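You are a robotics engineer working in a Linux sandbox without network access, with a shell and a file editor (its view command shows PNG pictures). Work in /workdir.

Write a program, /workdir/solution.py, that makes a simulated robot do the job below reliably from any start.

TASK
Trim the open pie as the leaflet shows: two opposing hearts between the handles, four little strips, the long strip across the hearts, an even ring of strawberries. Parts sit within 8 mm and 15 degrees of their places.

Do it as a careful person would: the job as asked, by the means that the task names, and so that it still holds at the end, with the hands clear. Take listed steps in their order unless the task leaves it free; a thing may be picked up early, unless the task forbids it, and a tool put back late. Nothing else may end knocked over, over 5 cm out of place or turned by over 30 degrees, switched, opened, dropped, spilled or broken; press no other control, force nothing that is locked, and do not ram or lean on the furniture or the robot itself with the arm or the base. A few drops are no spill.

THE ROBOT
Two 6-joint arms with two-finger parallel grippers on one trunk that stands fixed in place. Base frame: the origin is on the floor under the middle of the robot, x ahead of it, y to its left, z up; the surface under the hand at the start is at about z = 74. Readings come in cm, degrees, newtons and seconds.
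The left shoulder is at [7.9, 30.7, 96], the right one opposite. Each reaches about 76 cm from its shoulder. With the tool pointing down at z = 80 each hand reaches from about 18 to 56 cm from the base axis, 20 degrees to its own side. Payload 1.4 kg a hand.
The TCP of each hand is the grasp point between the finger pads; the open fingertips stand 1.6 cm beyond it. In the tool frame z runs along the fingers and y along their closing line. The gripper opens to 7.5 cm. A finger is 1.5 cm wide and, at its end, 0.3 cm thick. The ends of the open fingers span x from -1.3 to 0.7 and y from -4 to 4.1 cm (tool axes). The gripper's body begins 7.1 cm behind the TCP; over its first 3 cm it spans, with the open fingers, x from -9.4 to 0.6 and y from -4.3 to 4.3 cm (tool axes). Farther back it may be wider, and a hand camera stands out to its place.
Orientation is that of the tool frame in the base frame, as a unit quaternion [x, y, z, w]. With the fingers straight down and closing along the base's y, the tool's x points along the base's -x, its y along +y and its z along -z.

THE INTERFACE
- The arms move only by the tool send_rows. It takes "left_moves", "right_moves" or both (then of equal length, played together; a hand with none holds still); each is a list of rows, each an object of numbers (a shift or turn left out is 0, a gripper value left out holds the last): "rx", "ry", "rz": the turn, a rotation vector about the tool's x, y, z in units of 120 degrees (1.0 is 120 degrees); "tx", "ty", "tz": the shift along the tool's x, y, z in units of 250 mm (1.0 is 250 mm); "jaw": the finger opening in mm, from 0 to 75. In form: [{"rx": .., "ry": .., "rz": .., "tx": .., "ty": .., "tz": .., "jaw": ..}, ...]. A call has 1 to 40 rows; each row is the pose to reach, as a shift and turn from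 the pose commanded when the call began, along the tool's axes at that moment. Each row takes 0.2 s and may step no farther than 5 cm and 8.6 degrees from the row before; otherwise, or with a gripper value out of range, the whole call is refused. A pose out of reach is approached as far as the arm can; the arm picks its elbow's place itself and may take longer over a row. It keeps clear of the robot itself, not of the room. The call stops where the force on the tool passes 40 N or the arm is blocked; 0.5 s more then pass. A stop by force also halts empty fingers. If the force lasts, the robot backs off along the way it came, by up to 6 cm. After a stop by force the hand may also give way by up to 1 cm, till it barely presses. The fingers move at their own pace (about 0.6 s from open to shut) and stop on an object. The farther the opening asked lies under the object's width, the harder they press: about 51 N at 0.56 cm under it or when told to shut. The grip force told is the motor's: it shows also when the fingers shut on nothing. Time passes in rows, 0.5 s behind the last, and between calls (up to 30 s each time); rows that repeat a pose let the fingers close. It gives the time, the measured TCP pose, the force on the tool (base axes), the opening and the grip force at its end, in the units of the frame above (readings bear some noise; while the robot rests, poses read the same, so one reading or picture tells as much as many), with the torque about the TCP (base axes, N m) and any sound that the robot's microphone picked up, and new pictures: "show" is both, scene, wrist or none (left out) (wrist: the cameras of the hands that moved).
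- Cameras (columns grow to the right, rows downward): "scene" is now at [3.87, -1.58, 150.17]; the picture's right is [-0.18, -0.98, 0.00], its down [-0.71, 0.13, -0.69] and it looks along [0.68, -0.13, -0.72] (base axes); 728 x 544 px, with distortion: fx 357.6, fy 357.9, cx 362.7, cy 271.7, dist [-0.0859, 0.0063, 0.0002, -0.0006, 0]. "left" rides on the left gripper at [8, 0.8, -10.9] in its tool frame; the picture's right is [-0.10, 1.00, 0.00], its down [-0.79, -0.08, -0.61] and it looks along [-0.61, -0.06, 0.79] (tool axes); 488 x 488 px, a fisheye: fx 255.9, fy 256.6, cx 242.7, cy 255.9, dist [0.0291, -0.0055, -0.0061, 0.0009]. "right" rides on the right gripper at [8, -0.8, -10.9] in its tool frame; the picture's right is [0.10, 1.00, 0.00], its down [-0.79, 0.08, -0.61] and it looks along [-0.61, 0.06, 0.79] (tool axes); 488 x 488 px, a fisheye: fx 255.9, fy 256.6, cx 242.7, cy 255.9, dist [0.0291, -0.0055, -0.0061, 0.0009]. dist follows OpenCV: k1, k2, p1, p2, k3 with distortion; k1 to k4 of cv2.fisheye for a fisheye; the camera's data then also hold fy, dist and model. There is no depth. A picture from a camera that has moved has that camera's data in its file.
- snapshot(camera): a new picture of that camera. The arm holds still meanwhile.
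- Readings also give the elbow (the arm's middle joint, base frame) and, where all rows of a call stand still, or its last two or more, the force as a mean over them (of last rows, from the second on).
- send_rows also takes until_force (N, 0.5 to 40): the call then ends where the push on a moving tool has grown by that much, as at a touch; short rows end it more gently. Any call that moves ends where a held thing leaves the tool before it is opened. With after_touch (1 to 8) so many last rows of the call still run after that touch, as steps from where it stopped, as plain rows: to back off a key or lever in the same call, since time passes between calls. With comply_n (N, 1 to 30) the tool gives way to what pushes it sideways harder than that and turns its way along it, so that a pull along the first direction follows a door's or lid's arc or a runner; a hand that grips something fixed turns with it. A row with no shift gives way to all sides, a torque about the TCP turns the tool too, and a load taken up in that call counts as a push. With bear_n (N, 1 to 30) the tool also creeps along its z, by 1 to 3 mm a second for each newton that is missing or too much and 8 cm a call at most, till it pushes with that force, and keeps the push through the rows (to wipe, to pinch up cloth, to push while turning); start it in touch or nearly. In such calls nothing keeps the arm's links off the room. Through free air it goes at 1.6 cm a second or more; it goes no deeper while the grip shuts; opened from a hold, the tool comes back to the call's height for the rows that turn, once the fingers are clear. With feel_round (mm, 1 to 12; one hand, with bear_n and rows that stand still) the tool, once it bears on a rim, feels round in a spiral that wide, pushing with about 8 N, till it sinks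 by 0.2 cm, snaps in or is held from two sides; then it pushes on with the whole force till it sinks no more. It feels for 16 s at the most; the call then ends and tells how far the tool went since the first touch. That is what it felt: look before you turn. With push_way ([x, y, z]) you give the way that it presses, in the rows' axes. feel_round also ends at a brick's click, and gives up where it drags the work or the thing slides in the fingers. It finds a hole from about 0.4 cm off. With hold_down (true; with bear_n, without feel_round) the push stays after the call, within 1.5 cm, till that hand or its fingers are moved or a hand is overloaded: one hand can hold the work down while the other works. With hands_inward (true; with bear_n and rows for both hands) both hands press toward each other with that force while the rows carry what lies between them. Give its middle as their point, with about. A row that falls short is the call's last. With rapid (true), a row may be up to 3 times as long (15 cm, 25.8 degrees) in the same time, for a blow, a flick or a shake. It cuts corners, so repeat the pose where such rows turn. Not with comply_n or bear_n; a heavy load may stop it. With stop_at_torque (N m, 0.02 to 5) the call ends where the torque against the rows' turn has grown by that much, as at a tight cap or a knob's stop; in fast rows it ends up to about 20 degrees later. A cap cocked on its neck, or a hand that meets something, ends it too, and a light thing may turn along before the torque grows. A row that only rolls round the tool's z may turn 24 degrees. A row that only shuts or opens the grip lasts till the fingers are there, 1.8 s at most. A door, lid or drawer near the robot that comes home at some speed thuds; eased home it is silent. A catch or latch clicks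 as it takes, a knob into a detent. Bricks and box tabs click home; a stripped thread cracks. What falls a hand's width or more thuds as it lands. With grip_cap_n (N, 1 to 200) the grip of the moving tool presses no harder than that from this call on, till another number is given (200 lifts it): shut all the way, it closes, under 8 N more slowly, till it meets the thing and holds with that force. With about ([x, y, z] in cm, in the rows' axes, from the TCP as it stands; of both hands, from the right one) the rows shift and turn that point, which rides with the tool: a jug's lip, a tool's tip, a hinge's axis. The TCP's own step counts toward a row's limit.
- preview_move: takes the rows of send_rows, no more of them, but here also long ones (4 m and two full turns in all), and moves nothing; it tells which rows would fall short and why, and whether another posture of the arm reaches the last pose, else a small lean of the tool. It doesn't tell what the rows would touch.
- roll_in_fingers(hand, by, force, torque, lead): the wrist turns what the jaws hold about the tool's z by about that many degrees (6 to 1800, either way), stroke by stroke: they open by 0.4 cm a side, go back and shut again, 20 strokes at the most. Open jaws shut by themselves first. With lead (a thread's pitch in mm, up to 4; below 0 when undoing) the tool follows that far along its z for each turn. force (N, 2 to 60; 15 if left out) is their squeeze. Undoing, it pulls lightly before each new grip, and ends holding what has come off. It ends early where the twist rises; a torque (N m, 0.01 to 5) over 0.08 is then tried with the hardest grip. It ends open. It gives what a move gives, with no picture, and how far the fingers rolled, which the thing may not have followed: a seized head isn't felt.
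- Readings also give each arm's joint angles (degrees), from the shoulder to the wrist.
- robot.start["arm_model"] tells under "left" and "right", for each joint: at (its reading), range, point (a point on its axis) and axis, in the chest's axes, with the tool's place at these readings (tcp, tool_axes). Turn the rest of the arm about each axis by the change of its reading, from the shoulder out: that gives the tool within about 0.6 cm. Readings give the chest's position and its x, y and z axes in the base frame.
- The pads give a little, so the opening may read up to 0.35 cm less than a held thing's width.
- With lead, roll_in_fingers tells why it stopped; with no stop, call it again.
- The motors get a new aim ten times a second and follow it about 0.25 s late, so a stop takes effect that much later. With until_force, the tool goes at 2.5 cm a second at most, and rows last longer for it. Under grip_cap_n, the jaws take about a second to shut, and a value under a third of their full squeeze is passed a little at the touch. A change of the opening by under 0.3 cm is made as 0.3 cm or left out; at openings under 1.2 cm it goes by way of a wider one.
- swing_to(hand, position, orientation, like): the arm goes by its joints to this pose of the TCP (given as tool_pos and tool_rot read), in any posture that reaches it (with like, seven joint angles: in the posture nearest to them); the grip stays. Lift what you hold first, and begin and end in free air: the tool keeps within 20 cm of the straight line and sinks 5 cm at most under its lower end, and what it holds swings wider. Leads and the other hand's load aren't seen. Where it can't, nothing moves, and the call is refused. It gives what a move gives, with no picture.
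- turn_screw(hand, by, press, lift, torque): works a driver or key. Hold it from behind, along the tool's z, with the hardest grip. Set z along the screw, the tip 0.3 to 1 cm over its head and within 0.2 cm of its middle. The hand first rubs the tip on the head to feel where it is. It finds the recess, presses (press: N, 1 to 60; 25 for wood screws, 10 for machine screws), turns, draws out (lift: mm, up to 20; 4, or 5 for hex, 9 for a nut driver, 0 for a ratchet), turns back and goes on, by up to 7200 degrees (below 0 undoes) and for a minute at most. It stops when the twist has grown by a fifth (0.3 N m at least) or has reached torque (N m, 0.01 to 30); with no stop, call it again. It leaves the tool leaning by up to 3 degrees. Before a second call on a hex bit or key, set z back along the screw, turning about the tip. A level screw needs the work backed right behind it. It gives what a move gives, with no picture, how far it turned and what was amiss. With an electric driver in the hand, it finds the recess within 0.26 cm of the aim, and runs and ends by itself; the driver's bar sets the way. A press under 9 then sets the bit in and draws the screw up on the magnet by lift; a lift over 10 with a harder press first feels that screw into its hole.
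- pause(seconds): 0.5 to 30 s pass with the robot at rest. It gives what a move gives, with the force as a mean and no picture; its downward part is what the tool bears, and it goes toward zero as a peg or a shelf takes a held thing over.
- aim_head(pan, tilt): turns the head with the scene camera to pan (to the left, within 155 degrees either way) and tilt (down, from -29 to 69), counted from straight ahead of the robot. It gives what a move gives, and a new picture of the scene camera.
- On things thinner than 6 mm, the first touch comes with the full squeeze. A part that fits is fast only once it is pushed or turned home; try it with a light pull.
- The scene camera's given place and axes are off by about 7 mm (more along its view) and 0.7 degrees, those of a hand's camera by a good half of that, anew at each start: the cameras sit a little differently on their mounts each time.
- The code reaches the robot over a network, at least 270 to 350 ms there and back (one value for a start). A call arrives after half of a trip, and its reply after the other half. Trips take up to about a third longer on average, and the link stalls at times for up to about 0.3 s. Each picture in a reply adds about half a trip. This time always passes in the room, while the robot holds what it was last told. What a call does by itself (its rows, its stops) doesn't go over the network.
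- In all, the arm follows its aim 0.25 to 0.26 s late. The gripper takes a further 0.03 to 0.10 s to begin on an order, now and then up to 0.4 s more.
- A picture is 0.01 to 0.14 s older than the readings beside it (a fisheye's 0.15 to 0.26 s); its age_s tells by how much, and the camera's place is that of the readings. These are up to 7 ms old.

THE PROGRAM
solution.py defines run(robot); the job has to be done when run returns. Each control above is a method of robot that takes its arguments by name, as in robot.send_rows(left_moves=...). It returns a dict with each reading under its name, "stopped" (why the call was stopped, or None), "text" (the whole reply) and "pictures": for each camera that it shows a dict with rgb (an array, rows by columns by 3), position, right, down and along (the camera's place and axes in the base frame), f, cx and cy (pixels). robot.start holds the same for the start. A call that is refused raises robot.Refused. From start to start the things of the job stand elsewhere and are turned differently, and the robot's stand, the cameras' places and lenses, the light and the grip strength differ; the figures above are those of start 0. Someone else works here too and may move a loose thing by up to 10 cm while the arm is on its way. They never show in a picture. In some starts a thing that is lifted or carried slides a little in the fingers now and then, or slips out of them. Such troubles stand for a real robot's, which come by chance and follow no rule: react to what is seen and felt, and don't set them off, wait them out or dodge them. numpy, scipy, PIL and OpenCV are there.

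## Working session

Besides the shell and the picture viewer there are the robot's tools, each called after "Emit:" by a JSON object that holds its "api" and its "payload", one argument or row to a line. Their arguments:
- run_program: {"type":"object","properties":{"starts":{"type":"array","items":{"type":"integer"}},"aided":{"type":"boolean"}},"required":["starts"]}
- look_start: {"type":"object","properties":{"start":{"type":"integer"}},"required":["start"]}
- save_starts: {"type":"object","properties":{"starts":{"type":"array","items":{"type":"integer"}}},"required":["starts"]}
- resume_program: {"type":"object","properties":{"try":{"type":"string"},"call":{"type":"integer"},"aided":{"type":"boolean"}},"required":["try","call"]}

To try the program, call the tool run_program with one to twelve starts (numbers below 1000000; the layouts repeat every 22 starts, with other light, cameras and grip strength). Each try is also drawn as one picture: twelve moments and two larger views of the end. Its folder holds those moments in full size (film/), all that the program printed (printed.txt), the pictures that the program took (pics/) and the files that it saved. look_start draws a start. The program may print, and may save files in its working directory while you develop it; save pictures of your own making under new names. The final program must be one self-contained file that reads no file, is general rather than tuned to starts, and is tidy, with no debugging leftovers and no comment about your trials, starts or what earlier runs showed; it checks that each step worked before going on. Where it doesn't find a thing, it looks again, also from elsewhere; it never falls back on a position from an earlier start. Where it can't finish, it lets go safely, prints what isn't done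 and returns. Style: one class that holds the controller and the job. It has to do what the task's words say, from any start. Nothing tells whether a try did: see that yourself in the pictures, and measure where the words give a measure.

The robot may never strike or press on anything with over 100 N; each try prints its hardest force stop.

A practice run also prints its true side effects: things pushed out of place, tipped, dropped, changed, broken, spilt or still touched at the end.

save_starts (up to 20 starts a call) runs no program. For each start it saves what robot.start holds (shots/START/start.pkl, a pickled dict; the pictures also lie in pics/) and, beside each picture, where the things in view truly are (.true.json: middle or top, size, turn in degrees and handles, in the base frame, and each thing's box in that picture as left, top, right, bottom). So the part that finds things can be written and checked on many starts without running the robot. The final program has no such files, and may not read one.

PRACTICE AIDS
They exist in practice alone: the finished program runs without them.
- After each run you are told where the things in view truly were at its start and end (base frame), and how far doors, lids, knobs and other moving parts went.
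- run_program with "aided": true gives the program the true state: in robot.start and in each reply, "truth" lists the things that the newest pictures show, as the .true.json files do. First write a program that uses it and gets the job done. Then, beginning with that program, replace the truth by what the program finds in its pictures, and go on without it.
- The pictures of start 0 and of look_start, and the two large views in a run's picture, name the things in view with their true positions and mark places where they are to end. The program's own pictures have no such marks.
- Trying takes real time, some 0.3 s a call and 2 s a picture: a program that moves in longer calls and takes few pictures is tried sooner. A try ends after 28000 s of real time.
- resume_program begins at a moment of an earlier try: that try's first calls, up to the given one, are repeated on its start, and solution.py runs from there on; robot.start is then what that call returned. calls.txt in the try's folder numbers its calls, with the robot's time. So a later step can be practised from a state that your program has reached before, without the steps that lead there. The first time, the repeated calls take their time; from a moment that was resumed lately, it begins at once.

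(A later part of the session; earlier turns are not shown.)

```bash
cd /workdir; wc -l src/*.py; cat src/p1_head.py
```

```text
  406 src/p1_head.py
  429 src/p2_see.py
  253 src/p3_move.py
  112 src/p4_plan.py
  325 src/p5_job.py
 1525 total
"""Trim the pie: two hearts, four little strips, the long strip, then a ring of strawberries.

The arms' readings are some degrees off, so one Kalman filter holds the errors of both arms and
of all cameras together with the poses of the things. It is fed with the things' outlines in every
picture. Lengths are in cm, angles in degrees, poses are 4 x 4 matrices in the base frame.
"""
import cv2
import numpy as np
from scipy import ndimage
from scipy.spatial.transform import Rotation

X, Y, Z = 0, 1, 2
HANDS = ("left", "right")
SIDE = {"left": 1, "right": -1}

# Heights in the room.
TABLE, BOARD, FILLING, CRUST, HANDLE, CLUTTER = 74.0, 74.8, 78.3, 79.3, 78.05, 90.0
PASTRY_THICKNESS, BOARD_SIZE = 0.8, np.array([24.0, 18.0])
LYING_TILT, RIGHTING_LEAN = 106.0, 20.0

# The arm. Joints: swivel, shoulder, elbow, wrist pitch, wrist yaw, roll.
ARM_BASE, SHOULDER, UPPER_ARM, FOREARM, WRIST = (6.0, 30.0, 96.02), 2.02, 26.39, 25.2, 7.42
WRIST_TO_TCP, ELBOW_KINK, STRAIGHTEST = np.array([4.39, 0.0, 16.6]), 13.72, 7.0
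JOINT_LOW = np.array([-140.0, -85.0, 1.0, -71.0, -85.0, -115.0])
JOINT_HIGH = np.array([140.0, 115.0, 155.0, 99.0, 85.0, 115.0])
JOINT_COMFORT = np.array([10.0, 10.0, 45.0, 12.0, 20.0, 15.0])
FRICTION_LAG, BACKLASH = np.array([0.27, 0.8, 0.4, 0.27, 0.35, 0.32]), 0.18
STIFFNESS = np.array([1.35, 1.35, 1.35, 0.25, 0.17, 0.12])  # N m per degree
PLATFORM_EDGE, PLATFORM_ROOM = np.array([11.0, 82.0]), 8.0  # the robot's own front edge (x, z)
PARKED = np.array([62.0, 0.0, 88.0, 90.0, 0.0, 0.0])
ROW_KEYS, ROW_UNITS = ("tx", "ty", "tz", "rx", "ry", "rz"), np.array([25.0] * 3 + [120.0] * 3)
HEAD_AIMS = ((-10.0, 55.0), (-35.0, 50.0), (15.0, 55.0))
PULL_FORCE, HOVER, HOOK_GAP, RELAY_COST = 10.5, 5.0, 1.0, 3.0
GAP, WIDER = 0.68, 0.61  # how much wider than a thing the fingers open, and more where there is room

# An arm's part of the filter's state, and how far each entry may be off at first.
OFFSET, LOCAL, STAND, MOUNT, SLACK = slice(0, 6), slice(6, 12), slice(12, 18), slice(18, 24), 24
LOCAL_SPREAD = np.array([0.1, 0.12, 0.12, 0.2, 0.25, 0.15])
ARM_SPREAD = np.r_[[2.2] * 6, LOCAL_SPREAD, 1, 1, 1, 0.7, 1, 0.3, [0.35] * 3, [0.45] * 3, 0.08]
HEAD_SPREAD = np.array([0.7, 0.7, 1.2, 0.7, 0.7, 0.7])
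SEATED, SLID = (0.15, 0.06, 0.12, 1.0, 2.0, 1.5), (0.6, 0.1, 0.6, 4.0, 15.0, 4.0)

# The map of the table.
CELL, MAP_CORNER, MAP_SHAPE = 0.25, np.array([0.0, -105.0]), (440, 720)
MARGINS = (0.25, 0.75, 1.5)


def shift(by):
    by = np.asarray(by, float)
    pose = np.tile(np.eye(4), by.shape[:-1] + (1, 1))
    pose[..., :3, 3] = by
    return pose


def turn(axis, angle):
    angle = np.radians(angle)
    pose = np.tile(np.eye(4), np.shape(angle) + (1, 1))
    a, b = (axis + 1) % 3, (axis + 2) % 3
    pose[..., a, a] = pose[..., b, b] = np.cos(angle)
    pose[..., b, a], pose[..., a, b] = np.sin(angle), -np.sin(angle)
    return pose


def rigid(six):
    """The pose for a shift and a rotation vector."""
    six = np.asarray(six, float)
    pose = shift(six[..., :3])
    pose[..., :3, :3] = Rotation.from_rotvec(six[..., 3:], degrees=True).as_matrix()
    return pose


def unrigid(pose):
    vector = Rotation.from_matrix(pose[..., :3, :3]).as_rotvec(degrees=True)
    return np.concatenate([pose[..., :3, 3], vector], -1)


def inverse(pose):
    return np.linalg.inv(pose)


def apply(pose, points):
    return points @ np.swapaxes(pose[..., :3, :3], -1, -2) + pose[..., None, :3, 3]


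def length(vectors):
    return np.linalg.norm(vectors, axis=-1)


def unit(vectors):
    return vectors / (length(vectors)[..., None] + 1e-12)


def bearing(vectors):
    return np.degrees(np.arctan2(vectors[..., Y], vectors[..., X]))


def wrap(angle, period=360.0):
    return (angle + period / 2) % period - period / 2


def combinations(*values):
    return [grid.ravel() for grid in np.meshgrid(*values, indexing="ij")]


def disc(radius):
    return cv2.getStructuringElement(cv2.MORPH_ELLIPSE, (2 * int(round(radius)) + 1,) * 2)


def fill_hull(image, pixels, value, rim=0):
    hull = cv2.convexHull(np.clip(np.round(pixels), -9999, 9999).astype(np.int32))
    cv2.fillConvexPoly(image, hull, value)
    if rim:
        cv2.polylines(image, [hull], True, value, 2 * rim)


def cells(points):
    """The map's (row, column) for points of the room."""
    index = np.round((np.asarray(points)[..., :2] - MAP_CORNER) / CELL).astype(int)
    return np.clip(index[..., 0], 0, MAP_SHAPE[0] - 1), np.clip(index[..., 1], 0, MAP_SHAPE[1] - 1)


def draw(image, points, value):
    fill_hull(image, (points[:, 1::-1] - MAP_CORNER[::-1]) / CELL, value)


def hand_turn(heading, tilt, roll=0.0):
    """Fingers down, then tipped forward along a heading, then rolled."""
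    return turn(Z, heading) @ turn(Y, 180.0 - np.asarray(tilt)) @ turn(Z, roll)


def arm_base(hand):
    return np.array(ARM_BASE) * [1, SIDE[hand], 1]


def forward(q):
    """The tool's pose relative to the arm's base."""
    pose = turn(Z, q[..., 0]) @ shift([SHOULDER, 0, 0])
    for joint, link in ((1, UPPER_ARM), (2, FOREARM), (3, WRIST)):
        pose = pose @ turn(Y, q[..., joint]) @ shift([0, 0, link])
    return pose @ turn(X, q[..., 4]) @ turn(Z, q[..., 5]) @ shift(WRIST_TO_TCP)


def backward(pose):
    """The joints for a pose relative to the arm's base; beyond its reach the arm is at its straightest."""
    wrist = pose[..., :3, 3] - pose[..., :3, :3] @ WRIST_TO_TCP
    swivel = bearing(wrist)
    rest = turn(Z, -swivel) @ pose
    pitch = np.arctan2(rest[..., 0, 2], rest[..., 2, 2]) % (2 * np.pi)
    yaw = -np.arcsin(np.clip(rest[..., 1, 2], -1, 1))
    roll = np.arctan2(rest[..., 1, 0], rest[..., 1, 1])
    out = length(wrist[..., :2]) - SHOULDER - WRIST * np.sin(pitch)
    up = wrist[..., Z] - WRIST * np.cos(pitch)
    cosine = (out ** 2 + up ** 2 - UPPER_ARM ** 2 - FOREARM ** 2) / (2 * UPPER_ARM * FOREARM)
    elbow = np.maximum(np.arccos(np.clip(cosine, -1, 1)), np.radians(STRAIGHTEST))
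    lift = np.arctan2(out, up) - np.arctan2(FOREARM * np.sin(elbow), UPPER_ARM + FOREARM * np.cos(elbow))
    return np.degrees(np.stack([np.radians(swivel), lift, elbow, pitch - lift - elbow, yaw, roll], -1))


def prism(outline, low, high):
    return np.vstack([np.c_[outline, np.full(len(outline), z)] for z in (low, high)])


def slab(long, wide):
    return prism(np.array([[1, 1], [-1, 1], [-1, -1], [1, -1]]) * [long / 2, wide / 2], -0.4, 0.4)


def circle(radius, count=24):
    angle = np.arange(count) * 2 * np.pi / count
    return np.c_[radius * np.cos(angle), radius * np.sin(angle)]


def revolved(profile, count=24):
    return np.vstack([np.c_[circle(radius, count), np.full(count, z)] for z, radius in profile])


def heart_shape():
    angle = np.radians(np.linspace(-47, 90, 10))
    lobe = np.c_[1.2 + 1.3 * np.cos(angle), 0.8 + 1.3 * np.sin(angle)]
    return prism(np.vstack([lobe, lobe * [-1, 1], [[0, -2.1]]]), -0.4, 0.4)


def loft(sections, gap):
    """Points on the sides of a body given by its sections (z, x from, x to, y from, y to)."""
    sections, points = np.array(sections, float), []
    for z in np.linspace(sections[0, 0], sections[-1, 0], int(np.ptp(sections[:, 0]) / gap) + 2):
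        x0, x1, y0, y1 = (np.interp(z, sections[:, 0], sections[:, k]) for k in range(1, 5))
        xs, ys = (np.linspace(a, b, int((b - a) / gap) + 2) for a, b in ((x0, x1), (y0, y1)))
        points += [(x, y, z) for x in xs for y in ys if x in (x0, x1) or y in (y0, y1)]
    return np.array(points)


# Shapes about their middles (the pie: about its foot, handles along x).
SHAPES = {
    "heart": heart_shape(),
    "little strip": slab(3.6, 1.4),
    "long strip": slab(11.6, 1.1),
    "berry": revolved([(-1.7, 1.03), (-1.3, 1.28), (-0.6, 1.36), (0.65, 1.07), (1.3, 0.68), (1.7, 0.28)]),
    "pie": revolved([(0.0, 11.0), (4.2, 13.15), (4.9, 13.0), (5.3, 12.3)], 36),
}
HALF_HANDLE = np.array([[12.5, 3.55], [14.9, 2.95], [15.5, 2.6], [15.8, 1.9]])
HANDLE_SHAPE = prism(np.vstack([HALF_HANDLE, HALF_HANDLE * [1, -1]]), HANDLE - TABLE - 0.45, HANDLE - TABLE)
HANDLE_SHAPES = (HANDLE_SHAPE, HANDLE_SHAPE * [-1, 1, 1])
CRUST_RINGS = np.array([np.c_[circle(radius + crimp * np.sin(np.arange(96) * np.pi / 2), 96), np.full(96, z)]
                        for radius, crimp, z in ((11.04, 0.135, 4.2), (11.03, 0.07, 4.7), (11.63, 0.0, 5.3))])

# The hand in the tool frame; a finger's y counts outward from its pad.
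FINGER_END = loft([(-1.4, -3.4, 0.7, 0, 1.08), (1.6, -0.4, 0.7, 0, 0.3)], 0.7)
FINGER_ROOT = loft([(-5.6, -10.5, 0.7, 0, 2.7), (-3.8, -6.0, 0.7, 0, 2.1), (-1.4, -3.4, 0.7, 0, 1.3)], 1.8)
PALM = loft([(-9.5, -10.5, 0.7, -4.6, 4.6), (-5.6, -10.5, 0.7, -4.6, 4.6)], 2.4)
MOTOR = loft([(-15.0, -7.5, -1.4, -3.1, 3.1), (-9.5, -7.5, -1.4, -3.1, 3.1)], 4.0)
CAMERA_BOX = np.array([(x, y, z) for y in (-1.2, 0.0, 1.2)
                       for x, z in ((9.2, -10.3), (10.7, -12.2), (7.3, -11.8), (8.8, -13.7))])
HAND_CORNERS = np.array([[10.0, 0.0, -12.0], [-10.5, 4.6, -7.5], [-10.5, -4.6, -7.5]])

# The leaflet: what goes where on the pie (along the handles, across them, turn), in its order.
DESIGN = (
    [("heart", -2.9, 0.0, 0.0), ("heart", 2.9, 0.0, 180.0)]
    + [("little strip", 2.75 * u, 4.87 * v, -29.0 * u * v) for u in (-1, 1) for v in (-1, 1)]
    + [("long strip", 0.0, 0.0, 0.0)]
    + [("berry", u, v, 0.0) for u, v in circle(9.0, 10)]
)
RING = [index for index, (kind, *_) in enumerate(DESIGN) if kind == "berry"]
SYMMETRY = {"heart": 360.0, "little strip": 180.0, "long strip": 180.0, "berry": 15.0, "pie": 180.0}

# Where pastry can be pinched: x, y, the hand's heading, the width between the pads, and a cost.
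PINCHES = {
    "heart": [(-0.64 * side, 0.2, 43.0 * side + about, 4.23, 0.0) for side in (1, -1) for about in (0, 180)]
    + [(0.0, 0.8, heading, 5.0, 0.5) for heading in (90, 270)],
    "little strip": [(0.0, 0.0, 0.0, 1.4, 0.7), (0.0, 0.0, 90.0, 3.6, 0.0)],
    "long strip": [(0.0, 0.0, 0.0, 1.1, 0.0)],
}
# Where a berry can be pinched: height on its axis, how far along the fingers, the width, and a cost.
BERRY_PINCHES = ((-0.6, 1.0, 2.79, 0.0), (-0.2, 1.15, 2.7, 0.6), (0.2, 1.4, 2.5, 1.5))


class Record:
    def __init__(self, **fields):
        self.__dict__.update(fields)


class Trouble(Exception):
    """A step could not be done."""


def fingers(shape, jaw):
    return [(shape + [0, jaw / 2, 0]) * [1, side, 1] for side in (1, -1)]


def hand_points(jaw):
    """Points on the fingers' ends, and on the rest of the hand."""
    return np.vstack(fingers(FINGER_END, jaw)), np.vstack([*fingers(FINGER_ROOT, jaw), PALM, MOTOR, CAMERA_BOX])


def clearance(points, heights):
    return np.min(points[..., Z] - heights[cells(points)], -1)


def raised(pose, by):
    return shift([0.0, 0.0, by]) @ pose


def backed(tool, by):
    """A tool pose drawn back: straight up, but along the fingers too where one of them is above the other."""
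    slant = 8.0 * np.maximum(abs(tool[..., Z, Y, None]) - 0.1, 0.0)
    return shift(by * unit([0.0, 0.0, 1.0] - slant * tool[..., :3, Z])) @ tool


def alike(kind, poses):
    """All the poses in which a thing is as good as in the given ones, along a new axis."""
    lying = kind == "berry" and poses[..., Z, Z].max() < 0.8
    return poses[..., None, :, :] @ turn(Z, np.arange(0, 360, 360 if lying else SYMMETRY[kind]))


def resting_pose(kind, spot, floor, yaw, lean=0.0):
    """The pose of a thing that touches the floor under a spot, leaning over toward its yaw."""
    height = -apply(turn(Y, lean), SHAPES[kind])[:, Z].min()
    return shift([spot[X], spot[Y], floor + height]) @ turn(Z, yaw) @ turn(Y, lean)


def holds_for(kind, lying):
    """The ways to hold a thing: the tool's pose in the thing's frame, the open and shut jaw, and a cost."""
    ways = []
    for tilt in np.arange(-38, 72, 4):
        for x, y, heading, width, cost in PINCHES.get(kind, ()):
            tool = shift([x, y, 0.0]) @ hand_turn(heading, tilt) @ shift([-0.2, 0.0, -1.3])
            ways.append((raised(tool, -0.17 - apply(tool, FINGER_END * [1, 0, 1])[:, Z].min()), width, cost))
        for height, depth, width, cost in BERRY_PINCHES[:(2 if lying else 3) * (kind == "berry")]:
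            rolls = (0, -22, 22) if tilt > 52 else (0,)
            turns = [(turn(Y, -LYING_TILT * lying) @ hand_turn(heading, tilt, roll), abs(roll) / 20)
                     for roll in rolls for heading in (0, 180)[:1 + lying]]
            ways += [(shift([0.0, 0.0, height]) @ pose @ shift([-0.15, 0.0, -depth]), width, cost + more)
                     for pose, more in turns]
    return [Record(tool=tool, width=width, jaw=width + GAP, cost=cost) for tool, width, cost in ways]


def rough_holds(lying):
    """Holds on a berry from any side, also with the hand rolled over to reach far. It may turn in these."""
    level, holds = turn(Y, LYING_TILT * lying), []
    shape, belly = apply(level, SHAPES["berry"]), apply(level, np.array([[0.0, 0.0, -0.3]]))[0]
    slants = [(tilt + abs(roll) / 3, roll) for roll in np.r_[-55:-15:5, 20:60:5] for tilt in (43, 45, 47, 49)]
    for heading in np.arange(0, 360 if lying else 1, 15):
        for tilt, roll in slants + [(tilt, 0) for tilt in range(-20, 60, 12)]:
            tool = shift(belly) @ hand_turn(heading, tilt, roll)
            across = apply(inverse(tool), shape)[:, Y]
            width, middle = np.ptp(across), (across.min() + across.max()) / 2
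            tool = tool @ shift([-0.15, middle + 0.35 * tool[Z, Y], -1.25])
            too_low = shape[:, Z].min() + 0.03 - apply(tool, hand_points(width + GAP + 0.3)[0])[:, Z].min()
            lift = max(too_low, 0.0) / max(-tool[Z, X], 0.3)
            holds.append(Record(tool=inverse(level) @ tool @ shift([-lift, 0.0, 0.0]), width=width,
                                jaw=width + GAP + 0.3, cost=3.0 * lift + abs(roll) / 40 + width - 2.7))
    return holds


def project(lens, points):
    """Pixels for points in the camera's frame."""
    k = lens["dist"]
    if lens["model"] == "fisheye":
        radius = length(points[:, :2]) + 1e-9
        angle = np.minimum(np.arctan2(radius, points[:, Z]), 1.6)
        flat = points[:, :2] * (angle * np.polyval([*k[3::-1], 1], angle ** 2) / radius)[:, None]
    else:
        x, y = np.clip(points[:, :2] / np.maximum(points[:, 2:], 1e-3), -1.6, 1.6).T
        square = x * x + y * y
        gain = np.polyval([k[4], k[1], k[0], 1], square)
        flat = np.c_[x * gain + 2 * k[2] * x * y + k[3] * (square + 2 * x * x),
                     y * gain + 2 * k[3] * x * y + k[2] * (square + 2 * y * y)]
    return flat * [lens["f"], lens["fy"]] + [lens["cx"], lens["cy"]]


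def rays(lens, pixels):
    """Unit rays in the camera's frame for pixels."""
    k = np.asarray(lens["dist"], float)
    flat = (np.asarray(pixels, float) - [lens["cx"], lens["cy"]]) / [lens["f"], lens["fy"]]
    if lens["model"] != "fisheye":
        return unit(np.c_[cv2.undistortPoints(flat[:, None], np.eye(3), k)[:, 0], np.ones(len(flat))])
    angle = radius = length(flat)
    for _ in range(5):
        angle = radius / np.polyval([*k[3::-1], 1], np.minimum(angle, 1.6) ** 2)
    return np.c_[unit(flat) * np.sin(angle)[:, None], np.cos(angle)]


def sample(image, pixels, outside=0.0):
    pixels = pixels.astype(np.float32).reshape(len(pixels), -1, 2)
    return cv2.remap(image, pixels[..., 0], pixels[..., 1], cv2.INTER_LINEAR, borderValue=outside)


def outline(shape, eye, count):
    """Points along a convex shape's outline as seen from eye, and the outward normals there."""
    sight = shape - eye
    along = unit(sight.mean(0))
    across = unit(np.cross(along, [0.31, 0.83, 0.47]))
    flat = np.c_[sight @ across, sight @ np.cross(along, across)] / np.maximum(sight @ along, 1e-3)[:, None]
    ring = cv2.convexHull(flat.astype(np.float32), returnPoints=False).ravel()
    ring = np.r_[ring, ring[0]]
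    run = np.r_[0, np.cumsum(length(np.diff(flat[ring], axis=0)))]
    at = (np.arange(count) + 0.5) * run[-1] / count
    points = np.stack([np.interp(at, run, shape[ring, k]) for k in range(3)], -1)
    edge = np.searchsorted(run, at)
    normals = unit(np.cross(shape[ring[edge]] - shape[ring[edge - 1]], points - eye))
    return points, normals * np.sign(np.sum(normals * (points - shape.mean(0)), 1))[:, None]


def filling_outline(eye):
    """Where the filling ends in a picture: at the crust's foot, or behind its shoulder or its crest."""
    normals = unit(np.cross(np.cross(CRUST_RINGS, [0, 0, 1.0]), CRUST_RINGS - eye))
    normals *= np.sign(np.sum(normals[..., :2] * CRUST_RINGS[..., :2], -1))[..., None]
    at = np.digitize(-normals[1, :, Z], [0.0, 0.7]), np.arange(CRUST_RINGS.shape[1])
    return CRUST_RINGS[at], normals[at]


def handles_outline(eye):
    """The handles' outlines as far as they show beside the crust."""
    points, normals = np.concatenate([outline(handle, eye, 48) for handle in HANDLE_SHAPES], 1)
    at_crust = points + (eye - points) * ((5.0 - points[:, Z]) / (eye[Z] - points[:, Z]))[:, None]
    shown = (length(points[:, :2]) > 14.2) & (length(at_crust[:, :2]) > 13.4)
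    return points[shown], normals[shown]


def find_board(field):
    """The corners of the board whose rim shows best in a field that is laid over the map."""
    slopes = np.array(np.gradient(cv2.GaussianBlur(field, (0, 0), 1.0)))
    slopes /= np.maximum(np.hypot(*slopes), 0.25)

    def match(yaw):
        board, corners = np.zeros((131, 131), np.float32), cv2.boxPoints(((65, 65), tuple(BOARD_SIZE / CELL), yaw))
        fill_hull(board, corners, 1)
        score = sum(cv2.filter2D(slope, -1, rim) for slope, rim in zip(slopes, np.gradient(board)))
        return score.max(), corners - 65 + np.unravel_index(np.argmax(score), score.shape)[::-1]

    return max(map(match, np.arange(0.0, 180.0, 3.0)), key=lambda found: found[0])[1]


def find_edges(fields, pixels, normals, reach):
    """How far along each normal a field steps down, and whether one does. The first field that does counts."""
    steps = np.arange(-np.ceil(reach) - 3, np.ceil(reach) + 3.1, 0.5)
    lines, steps = pixels[:, None] + steps[:, None] * normals[:, None], steps[1:-1]
    offsets, found = np.zeros(len(pixels)), np.zeros(len(pixels), bool)
    for field in fields:
        drop = -8 * ndimage.gaussian_filter1d(sample(field, lines), 2.0, axis=1, order=1, mode="nearest")
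        before, here, after = drop[:, :-2], drop[:, 1:-1], drop[:, 2:]
        peak = (here >= before) & (here > after) & (here > 0.35) & (abs(steps) <= reach)
        best = np.argmax(peak * np.minimum(here, 1.0) * np.exp(-(steps / reach) ** 2), 1)
        at = np.arange(len(best)), best
        fine = 0.25 * (before[at] - after[at]) / np.minimum(before[at] - 2 * here[at] + after[at], -1e-6)
        offsets, found = np.where(found, offsets, steps[best] + np.clip(fine, -0.3, 0.3)), found | peak[at]
    return offsets, found
```

```bash
cd /workdir; cat src/p3_move.py
```

```text
    # ---- Moving ----

    def call(self, control, **arguments):
        """Use one of the robot's controls, and keep its readings."""
        before = {hand: self.joints(hand)[0] for hand in HANDS}
        self.reading = getattr(self.robot, control)(**arguments)
        for hand, arm in self.arms.items():
            arm.lean = np.clip(arm.lean + (self.joints(hand)[0] - before[hand]) / BACKLASH, -1, 1)

    def swing(self, hand, q):
        """Go by the robot's own means. After that it is known which pose the next rows count from."""
        pose = shift(arm_base(hand)) @ forward(q)
        self.call("swing_to", hand=hand, position=pose[:3, 3].tolist(),
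                  orientation=Rotation.from_matrix(pose[:3, :3]).as_quat().tolist())
        self.arms[hand].command, self.arms[hand].in_step = q, not self.reading["stopped"]

    def with_lead(self, hand, path, push):
        """What to ask of the joints so that they follow a path in spite of their friction and of a push
        that the tool is to exert. Also gives the way in which each joint moves last, if it clearly does."""
        arm, steps = self.arms[hand], np.diff(path, axis=0)
        ways = np.sign(steps) * (abs(steps) > 0.002) * (np.ptp(path, axis=0) > 0.08)
        ways[0] = ways[1]
        levers = (forward(path[-1] + np.eye(6))[:, :3, 3] - forward(path[-1])[:3, 3]) * np.degrees(0.01)
        middle = arm.sag + levers @ push / STIFFNESS
        lead, last, asked = arm.command - path[0], np.zeros(6), []
        for q, way in zip(path[1:], ways):
            last = np.where(way == 0, last, way)
            wanted = np.where(last == 0, np.clip(lead, middle - arm.lag, middle + arm.lag), middle + last * arm.lag)
            lead = lead + np.clip(wanted - lead, -0.75, 0.75)
            asked.append(q + lead)
        return np.array(asked), last * (last * (path[-1] - path[len(path) // 2]) > 0.1)

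    def send(self, paths, jaw=None, look=False, pace=1.0, pushes=None):
        """Lead the arms along paths of joint readings, easing in and out."""
        paths = {hand: np.vstack([self.joints(hand), path]) for hand, path in paths.items()}
        steps = np.array([unrigid(inverse(forward(path[:-1])) @ forward(path[1:])) for path in paths.values()])
        turns = np.array([abs(np.diff(path, axis=0)).max(1) for path in paths.values()])
        effort = np.max([length(steps[..., :3]) / 2.8, length(steps[..., 3:]) / 5.8, turns / 8.0], (0, 1)) / pace
        run = np.r_[0, np.cumsum(effort + 1e-6)]
        legs = int(run[-1] / 20) + 1
        count = int(run[-1] / legs) + 3
        speed = np.r_[0, 0, np.minimum(np.minimum(np.arange(count), np.arange(count)[::-1]) + 1, 3), 0]
        for leg in range(legs):
            pictured = look and leg == legs - 1
            at = (leg + np.cumsum(np.r_[speed, [0] * pictured]) / speed.sum()) * run[-1] / legs
            moves, asked, ways = {}, {}, {}
            for hand, path in paths.items():
                part = np.transpose([np.interp(at, run, joint) for joint in path.T])
                asked[hand], ways[hand] = self.with_lead(hand, part, pushes[hand] if pushes else np.zeros(3))
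                rows = unrigid(inverse(forward(self.arms[hand].command)) @ forward(asked[hand])) / ROW_UNITS
                grip = {} if jaw is None else {"jaw": 10.0 * jaw}
                moves[hand + "_moves"] = [dict(zip(ROW_KEYS, row.tolist()), **grip) for row in rows]
            self.call("send_rows", **moves, show="wrist" if pictured else "none")
            for hand in paths:
                self.note_arrival(hand, asked[hand][-1], ways[hand] * (pushes is None))
            if self.mishap():
                raise Trouble(self.mishap())
        for hand in paths if look else ():
            self.study(self.make_view(hand, self.reading["pictures"][hand]))

    def mishap(self):
        return self.reading["stopped"] or "out of reach" in self.reading["text"] and "a pose was out of reach"

    def note_arrival(self, hand, asked, way):
        """Keep track of the commanded pose, and learn how far the joints trail it."""
        arm, q = self.arms[hand], self.joints(hand)
        arm.command, arm.parked = asked, False
        if self.mishap():
            arm.command, arm.in_step = q + arm.sag, False
        elif q[2] > 20:
            error = np.clip(asked - q - arm.sag - way * arm.lag, -0.4, 0.4) * (way != 0)
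            arm.sag += 0.2 * error
            arm.lag = np.clip(arm.lag + 0.1 * error * way, 0.5 * FRICTION_LAG, 2.5 * FRICTION_LAG)

    def set_jaw(self, hand, opening, cap=200.0, rows=2):
        moves = {hand + "_moves": [{"jaw": 10.0 * min(opening, 7.5)}] * rows}
        self.call("send_rows", **moves, grip_cap_n=cap, show="none")
        self.note_arrival(hand, self.arms[hand].command, np.zeros(6))

    def grip_force(self, hand):
        return self.reading[hand + "_grip_force"]

    def pinch_berry(self, hand, hold):
        """Take hold of a berry without denting it, then fix the opening so that the grip can't tighten.

        The fingers shut in steps of 0.3 cm, so the opening that they start from decides how hard they end.
        """
        for less in (0.0, 0.14, 0.07):
            if less:
                self.set_jaw(hand, hold.jaw + 0.3 - less)
            self.set_jaw(hand, 0.0, cap=2.0)
            if self.grip_force(hand) > 5.5:
                self.call("pause", seconds=0.5)
            if self.jaw(hand) < 0.5 * hold.width:
                break
            if self.grip_force(hand) > 1.9:
                self.set_jaw(hand, self.jaw(hand), rows=1)
                return True
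        return False

    def pinch_pastry(self, hand, hold):
        """Even under a force cap the fingers can crush pastry, so they make one short step from just beside it."""
        for less in (0.0, 0.07, 0.14):
            aim = hold.width - min(0.3, 0.105 * hold.width) - less
            if less:
                self.set_jaw(hand, hold.jaw + 0.2)
            self.set_jaw(hand, aim + 0.44)
            self.set_jaw(hand, np.clip(aim, self.jaw(hand) - 0.5, self.jaw(hand) - 0.38), rows=1)
            self.call("pause", seconds=0.7)
            if self.grip_force(hand) > 0.8:
                return True
        return False

    def line(self, hand, pose):
        """The joints' path for a straight move to a pose."""
        start, parts = self.tool_pose(hand), np.linspace(0, 1, 9)[1:, None]
        path = self.joints_for(hand, start @ rigid(parts * unrigid(inverse(start) @ pose)))
        swivel = path[-1, 0] - self.joints(hand)[0]
        path[:, 0] += parts[:, 0] * BACKLASH * (np.sign(swivel) - self.arms[hand].lean) * (abs(swivel) > 0.08)
        return np.clip(path, JOINT_LOW - 2, JOINT_HIGH + 2)

    def reach(self, hand, pose, **options):
        self.send({hand: self.line(hand, pose)}, pace=0.5, **options)

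    def settle(self, hand, pose):
        """Go straight to a pose, and make up for what the joints fall short by."""
        for within in (0.18, 0.2, 0.25, 0.3):
            self.reach(hand, pose)
            miss = self.tool_pose(hand)[:3, 3] - pose[:3, 3]
            if length(miss) < within:
                break
        if length(miss / [0.6, 0.6, 1.0]) > 1:
            raise Trouble("the hand fell short of its aim")

    def come_down(self, hand, target, above):
        """Stop just short of a pose until the hand's camera confirms the aim, then go down to it."""
        for _ in range(3):
            self.reach(hand, backed(target(), above), look=True)
            if length(self.tool_pose(hand)[:2, 3] - backed(target(), above)[:2, 3]) < 0.4:
                break
        self.settle(hand, target())

    def hover(self, hand, pose, **options):
        self.travel(hand, self.joints_for(hand, backed(pose, HOVER)), look=True, **options)

    def rise(self, hand, **options):
        self.reach(hand, backed(self.tool_pose(hand), HOVER), **options)

    def travel(self, hand, q, **options):
        """Go to other joint readings, in an arc that is high enough to clear what lies between."""
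        arm = self.arms[hand]
        if not arm.in_step:
            self.swing(hand, self.joints(hand))
        points = np.vstack(hand_points(max(self.jaw(hand), options.get("jaw", 0.0))))
        if arm.held:
            points = np.vstack([points, apply(arm.held.seat, SHAPES[arm.held.thing.kind])])
        heights, parts = self.heights()[-1], np.linspace(0, 1, 25)[1:, None]
        straight = self.joints(hand) + parts * (np.clip(q, JOINT_LOW, JOINT_HIGH) - self.joints(hand))
        arc = np.minimum(1.5 * np.sin(np.pi * parts), 1) * [0, -1, 0, 0, 0, 0]

        def risk(lift):
            room = clearance(apply(self.tool_pose(hand, straight + lift * arc), points), heights)
            return np.sum(np.maximum(2.0 - room, 0) ** 2) + 0.3 * lift

        self.send({hand: straight + min((0, 2, 4, 7, 10, 14, 19, 25), key=risk) * arc}, **options)

    def park(self, hands=HANDS):
        for hand in hands:
            arm, q = self.arms[hand], PARKED * [SIDE[hand], 1, 1, 1, 1, 1]
            if self.looks == 0:
                self.swing(hand, q)
            elif not arm.parked:
                self.travel(hand, q)
            arm.parked = True

    def make_way_for(self, hand):
        self.park(other for other in HANDS if other != hand)

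    # ---- Looking about ----

    def survey(self, pan, tilt):
        self.park()
        self.call("aim_head", pan=pan, tilt=tilt)
        self.spread[self.head, self.head] += (0.15 * HEAD_SPREAD) ** 2
        view = self.make_view("scene", self.reading["pictures"]["scene"])
        self.study(view)
        return view

    def look_at(self, hand, spot, twist=0.0):
        """Take a close picture of a spot from a safe height."""
        aside, tilt, distance = combinations([0, -20, 20, -45, 45], np.arange(-20, 55, 7), [10, 13, 16, 20, 25, 32, 40])
        heading = bearing(spot - arm_base(hand)) + twist + aside
        tools = shift(spot) @ hand_turn(heading, tilt) @ shift(np.c_[0 * tilt - 1.5, 0 * tilt, -distance])
        costs = self.awkwardness(hand, tools) + distance / 8 + abs(aside) / 40
        costs[clearance(apply(tools, np.vstack(hand_points(4.0))), np.maximum(self.heights()[-1], CRUST)) < 4] = np.inf
        if np.isfinite(costs.min()):
            self.make_way_for(hand)
            self.travel(hand, self.joints_for(hand, tools[np.argmin(costs)]), jaw=5.0, look=True)

    @staticmethod
    def reaches(spots):
        """How far out each arm has to reach for these spots."""
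        return [length((spots - arm_base(hand))[..., :2]) for hand in HANDS]

    def nearer_hand(self, spot):
        return HANDS[np.argmin(self.reaches(spot))]

    def look_closely(self, things, twists=(0.0, 40.0)):
        for thing in [thing for thing in things if thing.origin is not None][:3]:
            for twist in twists:
                self.look_at(self.nearer_hand(self.position(thing)), self.position(thing), twist)

    def missing(self):
        return [thing for thing in (self.pie, *self.parts) if thing.lost]

    def search(self):
        """Seek the lost things: where they were last, then from the head, then all over the table."""
        self.look_closely(self.missing(), twists=[0.0])
        for aim in HEAD_AIMS:
            if self.missing():
                self.survey(*aim)
        self.look_closely(self.missing(), twists=[45.0, -45.0])
        for y, x in zip(*combinations(np.arange(-70.0, 45.0, 22.0), [40.0, 62.0])):
            spot = np.array([x, y, BOARD])
            if self.missing() and self.table[cells(spot)]:
                self.look_at(self.nearer_hand(spot), spot)
        for thing in self.missing():
            thing.sought = True

    def keep_track(self):
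        """Whatever has gone missing may now be in the way, so it is sought at once."""
        if not all(thing.sought for thing in self.missing()):
            self.search()

    def get_bearings(self):
        """Map the table, and let each hand's camera see the things from several sides to learn its errors."""
        self.park()
        self.call("aim_head", pan=HEAD_AIMS[0][0], tilt=HEAD_AIMS[0][1])
        view = self.make_view("scene", self.reading["pictures"]["scene"])
        self.map_table(view)
        self.study(view)
        if self.pie.lost:
            self.search()
        if self.pie.lost:
            raise Trouble("the pie was not found")
        for hand in HANDS:
            spots = [self.position(self.pie) + [0, 0, FILLING - TABLE]]
            others = [self.position(part) for part in self.resting() if self.nearer_hand(self.position(part)) == hand]
            for twist in (0.0, 45.0, -45.0, 0.0, 30.0):
                self.look_at(hand, spots[-1], twist)
                spots.append(max(others + spots[:1], key=lambda spot: length(spot - np.array(spots)).min()))
        self.map_table(self.survey(*HEAD_AIMS[0]))
```

```bash
cd /workdir; cat src/p4_plan.py
```

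```text
    # ---- Planning ----

    def heights(self, without=(), only=None):
        """Maps of how high things stand, each grown by one of the MARGINS."""
        heights = np.where(self.clutter, np.float32(CLUTTER), self.ground) if only is None else 0 * self.ground
        if only is None and self.pie.origin is not None:
            pie = self.pose(self.pie)
            for shape, top in ((HANDLE_SHAPES[0], HANDLE), (HANDLE_SHAPES[1], HANDLE), (SHAPES["pie"], CRUST),
                               (revolved([(0.0, 11.4)], 48), CRUST - 0.4), (revolved([(0.0, 11.0)], 48), FILLING)):
                draw(heights, apply(pie, shape), top)
        parts = [part for part in (self.resting() if only is None else only) if part not in without and not part.lost]
        for points in sorted((apply(self.pose(part), SHAPES[part.kind]) for part in parts), key=lambda p: p[:, Z].max()):
            draw(heights, points, points[:, Z].max())
        return [cv2.dilate(heights, disc(margin / CELL)) for margin in MARGINS]

    def awkwardness(self, hand, tools):
        """A cost for each tool pose, from the joints' nearness to their ends; infinite if out of reach."""
        q = self.joints_for(hand, tools)
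        room = np.minimum(q - JOINT_LOW, JOINT_HIGH - q)
        room[..., 2] = np.minimum(room[..., 2], q[..., 2] + self.arm_errors(hand, self.state)[1][2] - STRAIGHTEST - 0.1)
        tilt = np.degrees(np.arccos(np.clip(-tools[..., Z, Z], -1, 1)))
        costs = 1.5 * np.sum(np.maximum(1 - room / JOINT_COMFORT, 0) ** 2, -1) + (tilt / 45) ** 2 + (q[..., 5] / 180) ** 2
        platform = length(np.maximum(apply(tools, HAND_CORNERS)[..., ::2] - PLATFORM_EDGE, 0)).min(-1) - PLATFORM_ROOM
        return np.where(np.minimum(room.min(-1), platform) > 0, costs + np.maximum(1 - platform / 3, 0), np.inf)

    def pose_costs(self, hand, tools, jaw, maps):
        """How hard it is for the hand to come down to each of these poses; infinite where it can't."""
        costs = self.awkwardness(hand, tools)
        able = np.isfinite(costs)
        if able.any():
            ends, body = (apply(tools[able], points) for points in hand_points(jaw))
            blocked = (clearance(ends, maps[0]) < -0.1) | (clearance(body, maps[2]) < 0.25)
            tight = (0.7 * (clearance(ends, maps[1]) < -0.1) + 0.2 * (clearance(ends, maps[2]) < -0.1)
                     + np.maximum(1.5 - clearance(body, maps[2]), 0))
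            above = np.minimum(self.awkwardness(hand, backed(tools[able], HOVER)),
                               self.awkwardness(hand, backed(tools[able], HOVER / 2)) + 2.0)
            costs[able] = np.where(blocked, np.inf, np.maximum(costs[able], above) + tight)
        return costs

    def hold_costs(self, hand, holds, poses, maps):
        """The cost of each hold for each of a thing's poses."""
        return np.array([hold.cost + self.pose_costs(hand, poses @ hold.tool, hold.jaw, maps) for hold in holds])

    def free_spots(self, thing, lean):
        """Poses in which a thing could be put down for a while: by spot, by turn, and all those alike."""
        taken = self.heights(without=[thing])[0] > BOARD + 0.1
        edges = cv2.morphologyEx(self.ground, cv2.MORPH_GRADIENT, disc(1)) > 0
        room = CELL * ndimage.distance_transform_edt(self.table & ~taken & ~self.reserved)
        level = CELL * ndimage.distance_transform_edt(~edges)
        size = length(SHAPES[thing.kind][:, :2]).max()
        spots = np.c_[tuple(combinations(np.arange(31.0, 62.0, 3.5), np.arange(-58.0, 45.0, 3.5)))]
        spots = spots[(room[cells(spots)] > size + 2.8) & (level[cells(spots)] > size + 1.0)]
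        spots = spots[np.argsort(length(spots - self.position(thing)[:2]))][::len(spots) // 60 + 1]
        yaws = np.arange(0, 360 if lean else SYMMETRY[thing.kind], 15.0)
        poses = np.array([resting_pose(thing.kind, spot, self.ground[cells(spot)], yaws, lean) for spot in spots])
        poses = poses.reshape(-1, 4, 4)
        return poses[:, None] if lean else alike(thing.kind, poses)

    def plan(self, thing, goals, relay=False, holds=None):
        """The best move that brings a thing to one of the goals or, with relay, to a spot on the way there."""
        lying = self.is_lying(thing)
        holds, maps = holds or holds_for(thing.kind, lying), self.heights(without=[thing])
        starts, ends = alike(thing.kind, self.pose(thing)), goals[None]
        take = {hand: self.hold_costs(hand, holds, starts, maps) for hand in HANDS}
        if not goals.size or not np.isfinite(list(take.values())).any():
            return None
        if relay:
            ends = self.free_spots(thing, LYING_TILT * lying)
        put = {hand: np.full((len(holds),) + ends.shape[:2], np.inf) for hand in HANDS}
        onward = np.full(len(ends), np.inf if relay else 0.0)
        for hand in HANDS if ends.size else ():
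            finish = self.hold_costs(hand, holds, goals, maps).min(1) if relay else np.full(len(holds), np.inf)
            useful = np.flatnonzero(np.isfinite(np.minimum(take[hand].min(1), finish)))
            if len(useful):
                put[hand][useful] = self.hold_costs(hand, [holds[k] for k in useful], ends, maps)
            onward = np.minimum(onward, (put[hand].min(2) + finish[:, None]).min(0) + RELAY_COST)
        outlying = np.min(self.reaches(ends[..., :3, 3]), 0) - 46.0
        carry = 0.015 * length(ends[..., :3, 3] - self.position(thing)) + 0.06 * np.maximum(outlying, 0)
        variety = min(thing.setbacks, 3) * np.random.default_rng(thing.setbacks).random(len(holds))
        best = None
        for hand in HANDS if ends.size else ():
            costs = (take[hand].min(1) + variety)[:, None, None] + put[hand] + onward[:, None] + carry
            k, end, like = np.unravel_index(np.argmin(costs), costs.shape)
            if np.isfinite(costs[k, end, like]) and (best is None or costs[k, end, like] + thing.setbacks < best.cost):
                best = Record(thing=thing, hand=hand, hold=holds[k], start=starts[np.argmin(take[hand][k])],
                              goal=ends[end, like], cost=costs[k, end, like] + thing.setbacks)
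        return best

    def best_move(self, things, goals_of):
        """The easiest move that brings one of the things to its goals, or nearer to them."""
        moves = [self.plan(thing, goals_of(thing)) for thing in things]
        cheapest = min((move.cost for move in moves if move), default=np.inf)
        for thing in sorted(things, key=lambda thing: thing.setbacks) if cheapest > RELAY_COST + 2 else ():
            moves.append(self.plan(thing, goals_of(thing), relay=True))
            if moves[-1]:
                break
        return min(filter(None, moves), key=lambda move: move.cost, default=None)

    def move_aside(self, things):
        """The easiest move that takes one of the things to a free spot; for a berry any hold will do."""
        for thing in sorted(things, key=lambda thing: (thing.setbacks, self.position(thing)[X])):
            spots = self.free_spots(thing, LYING_TILT * self.is_lying(thing)).reshape(-1, 4, 4)
            move = self.plan(thing, spots)
            if move is None and thing.kind == "berry":
                holds = rough_holds(self.is_lying(thing))
                costs = self.hold_costs(self.nearer_hand(self.position(thing)), holds,
                                        alike("berry", self.pose(thing)), self.heights(without=[thing]))
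                move = self.plan(thing, spots, holds=[holds[k] for k in np.argsort(costs.min(1))[:20]])
            if move:
                return move
        return None
```

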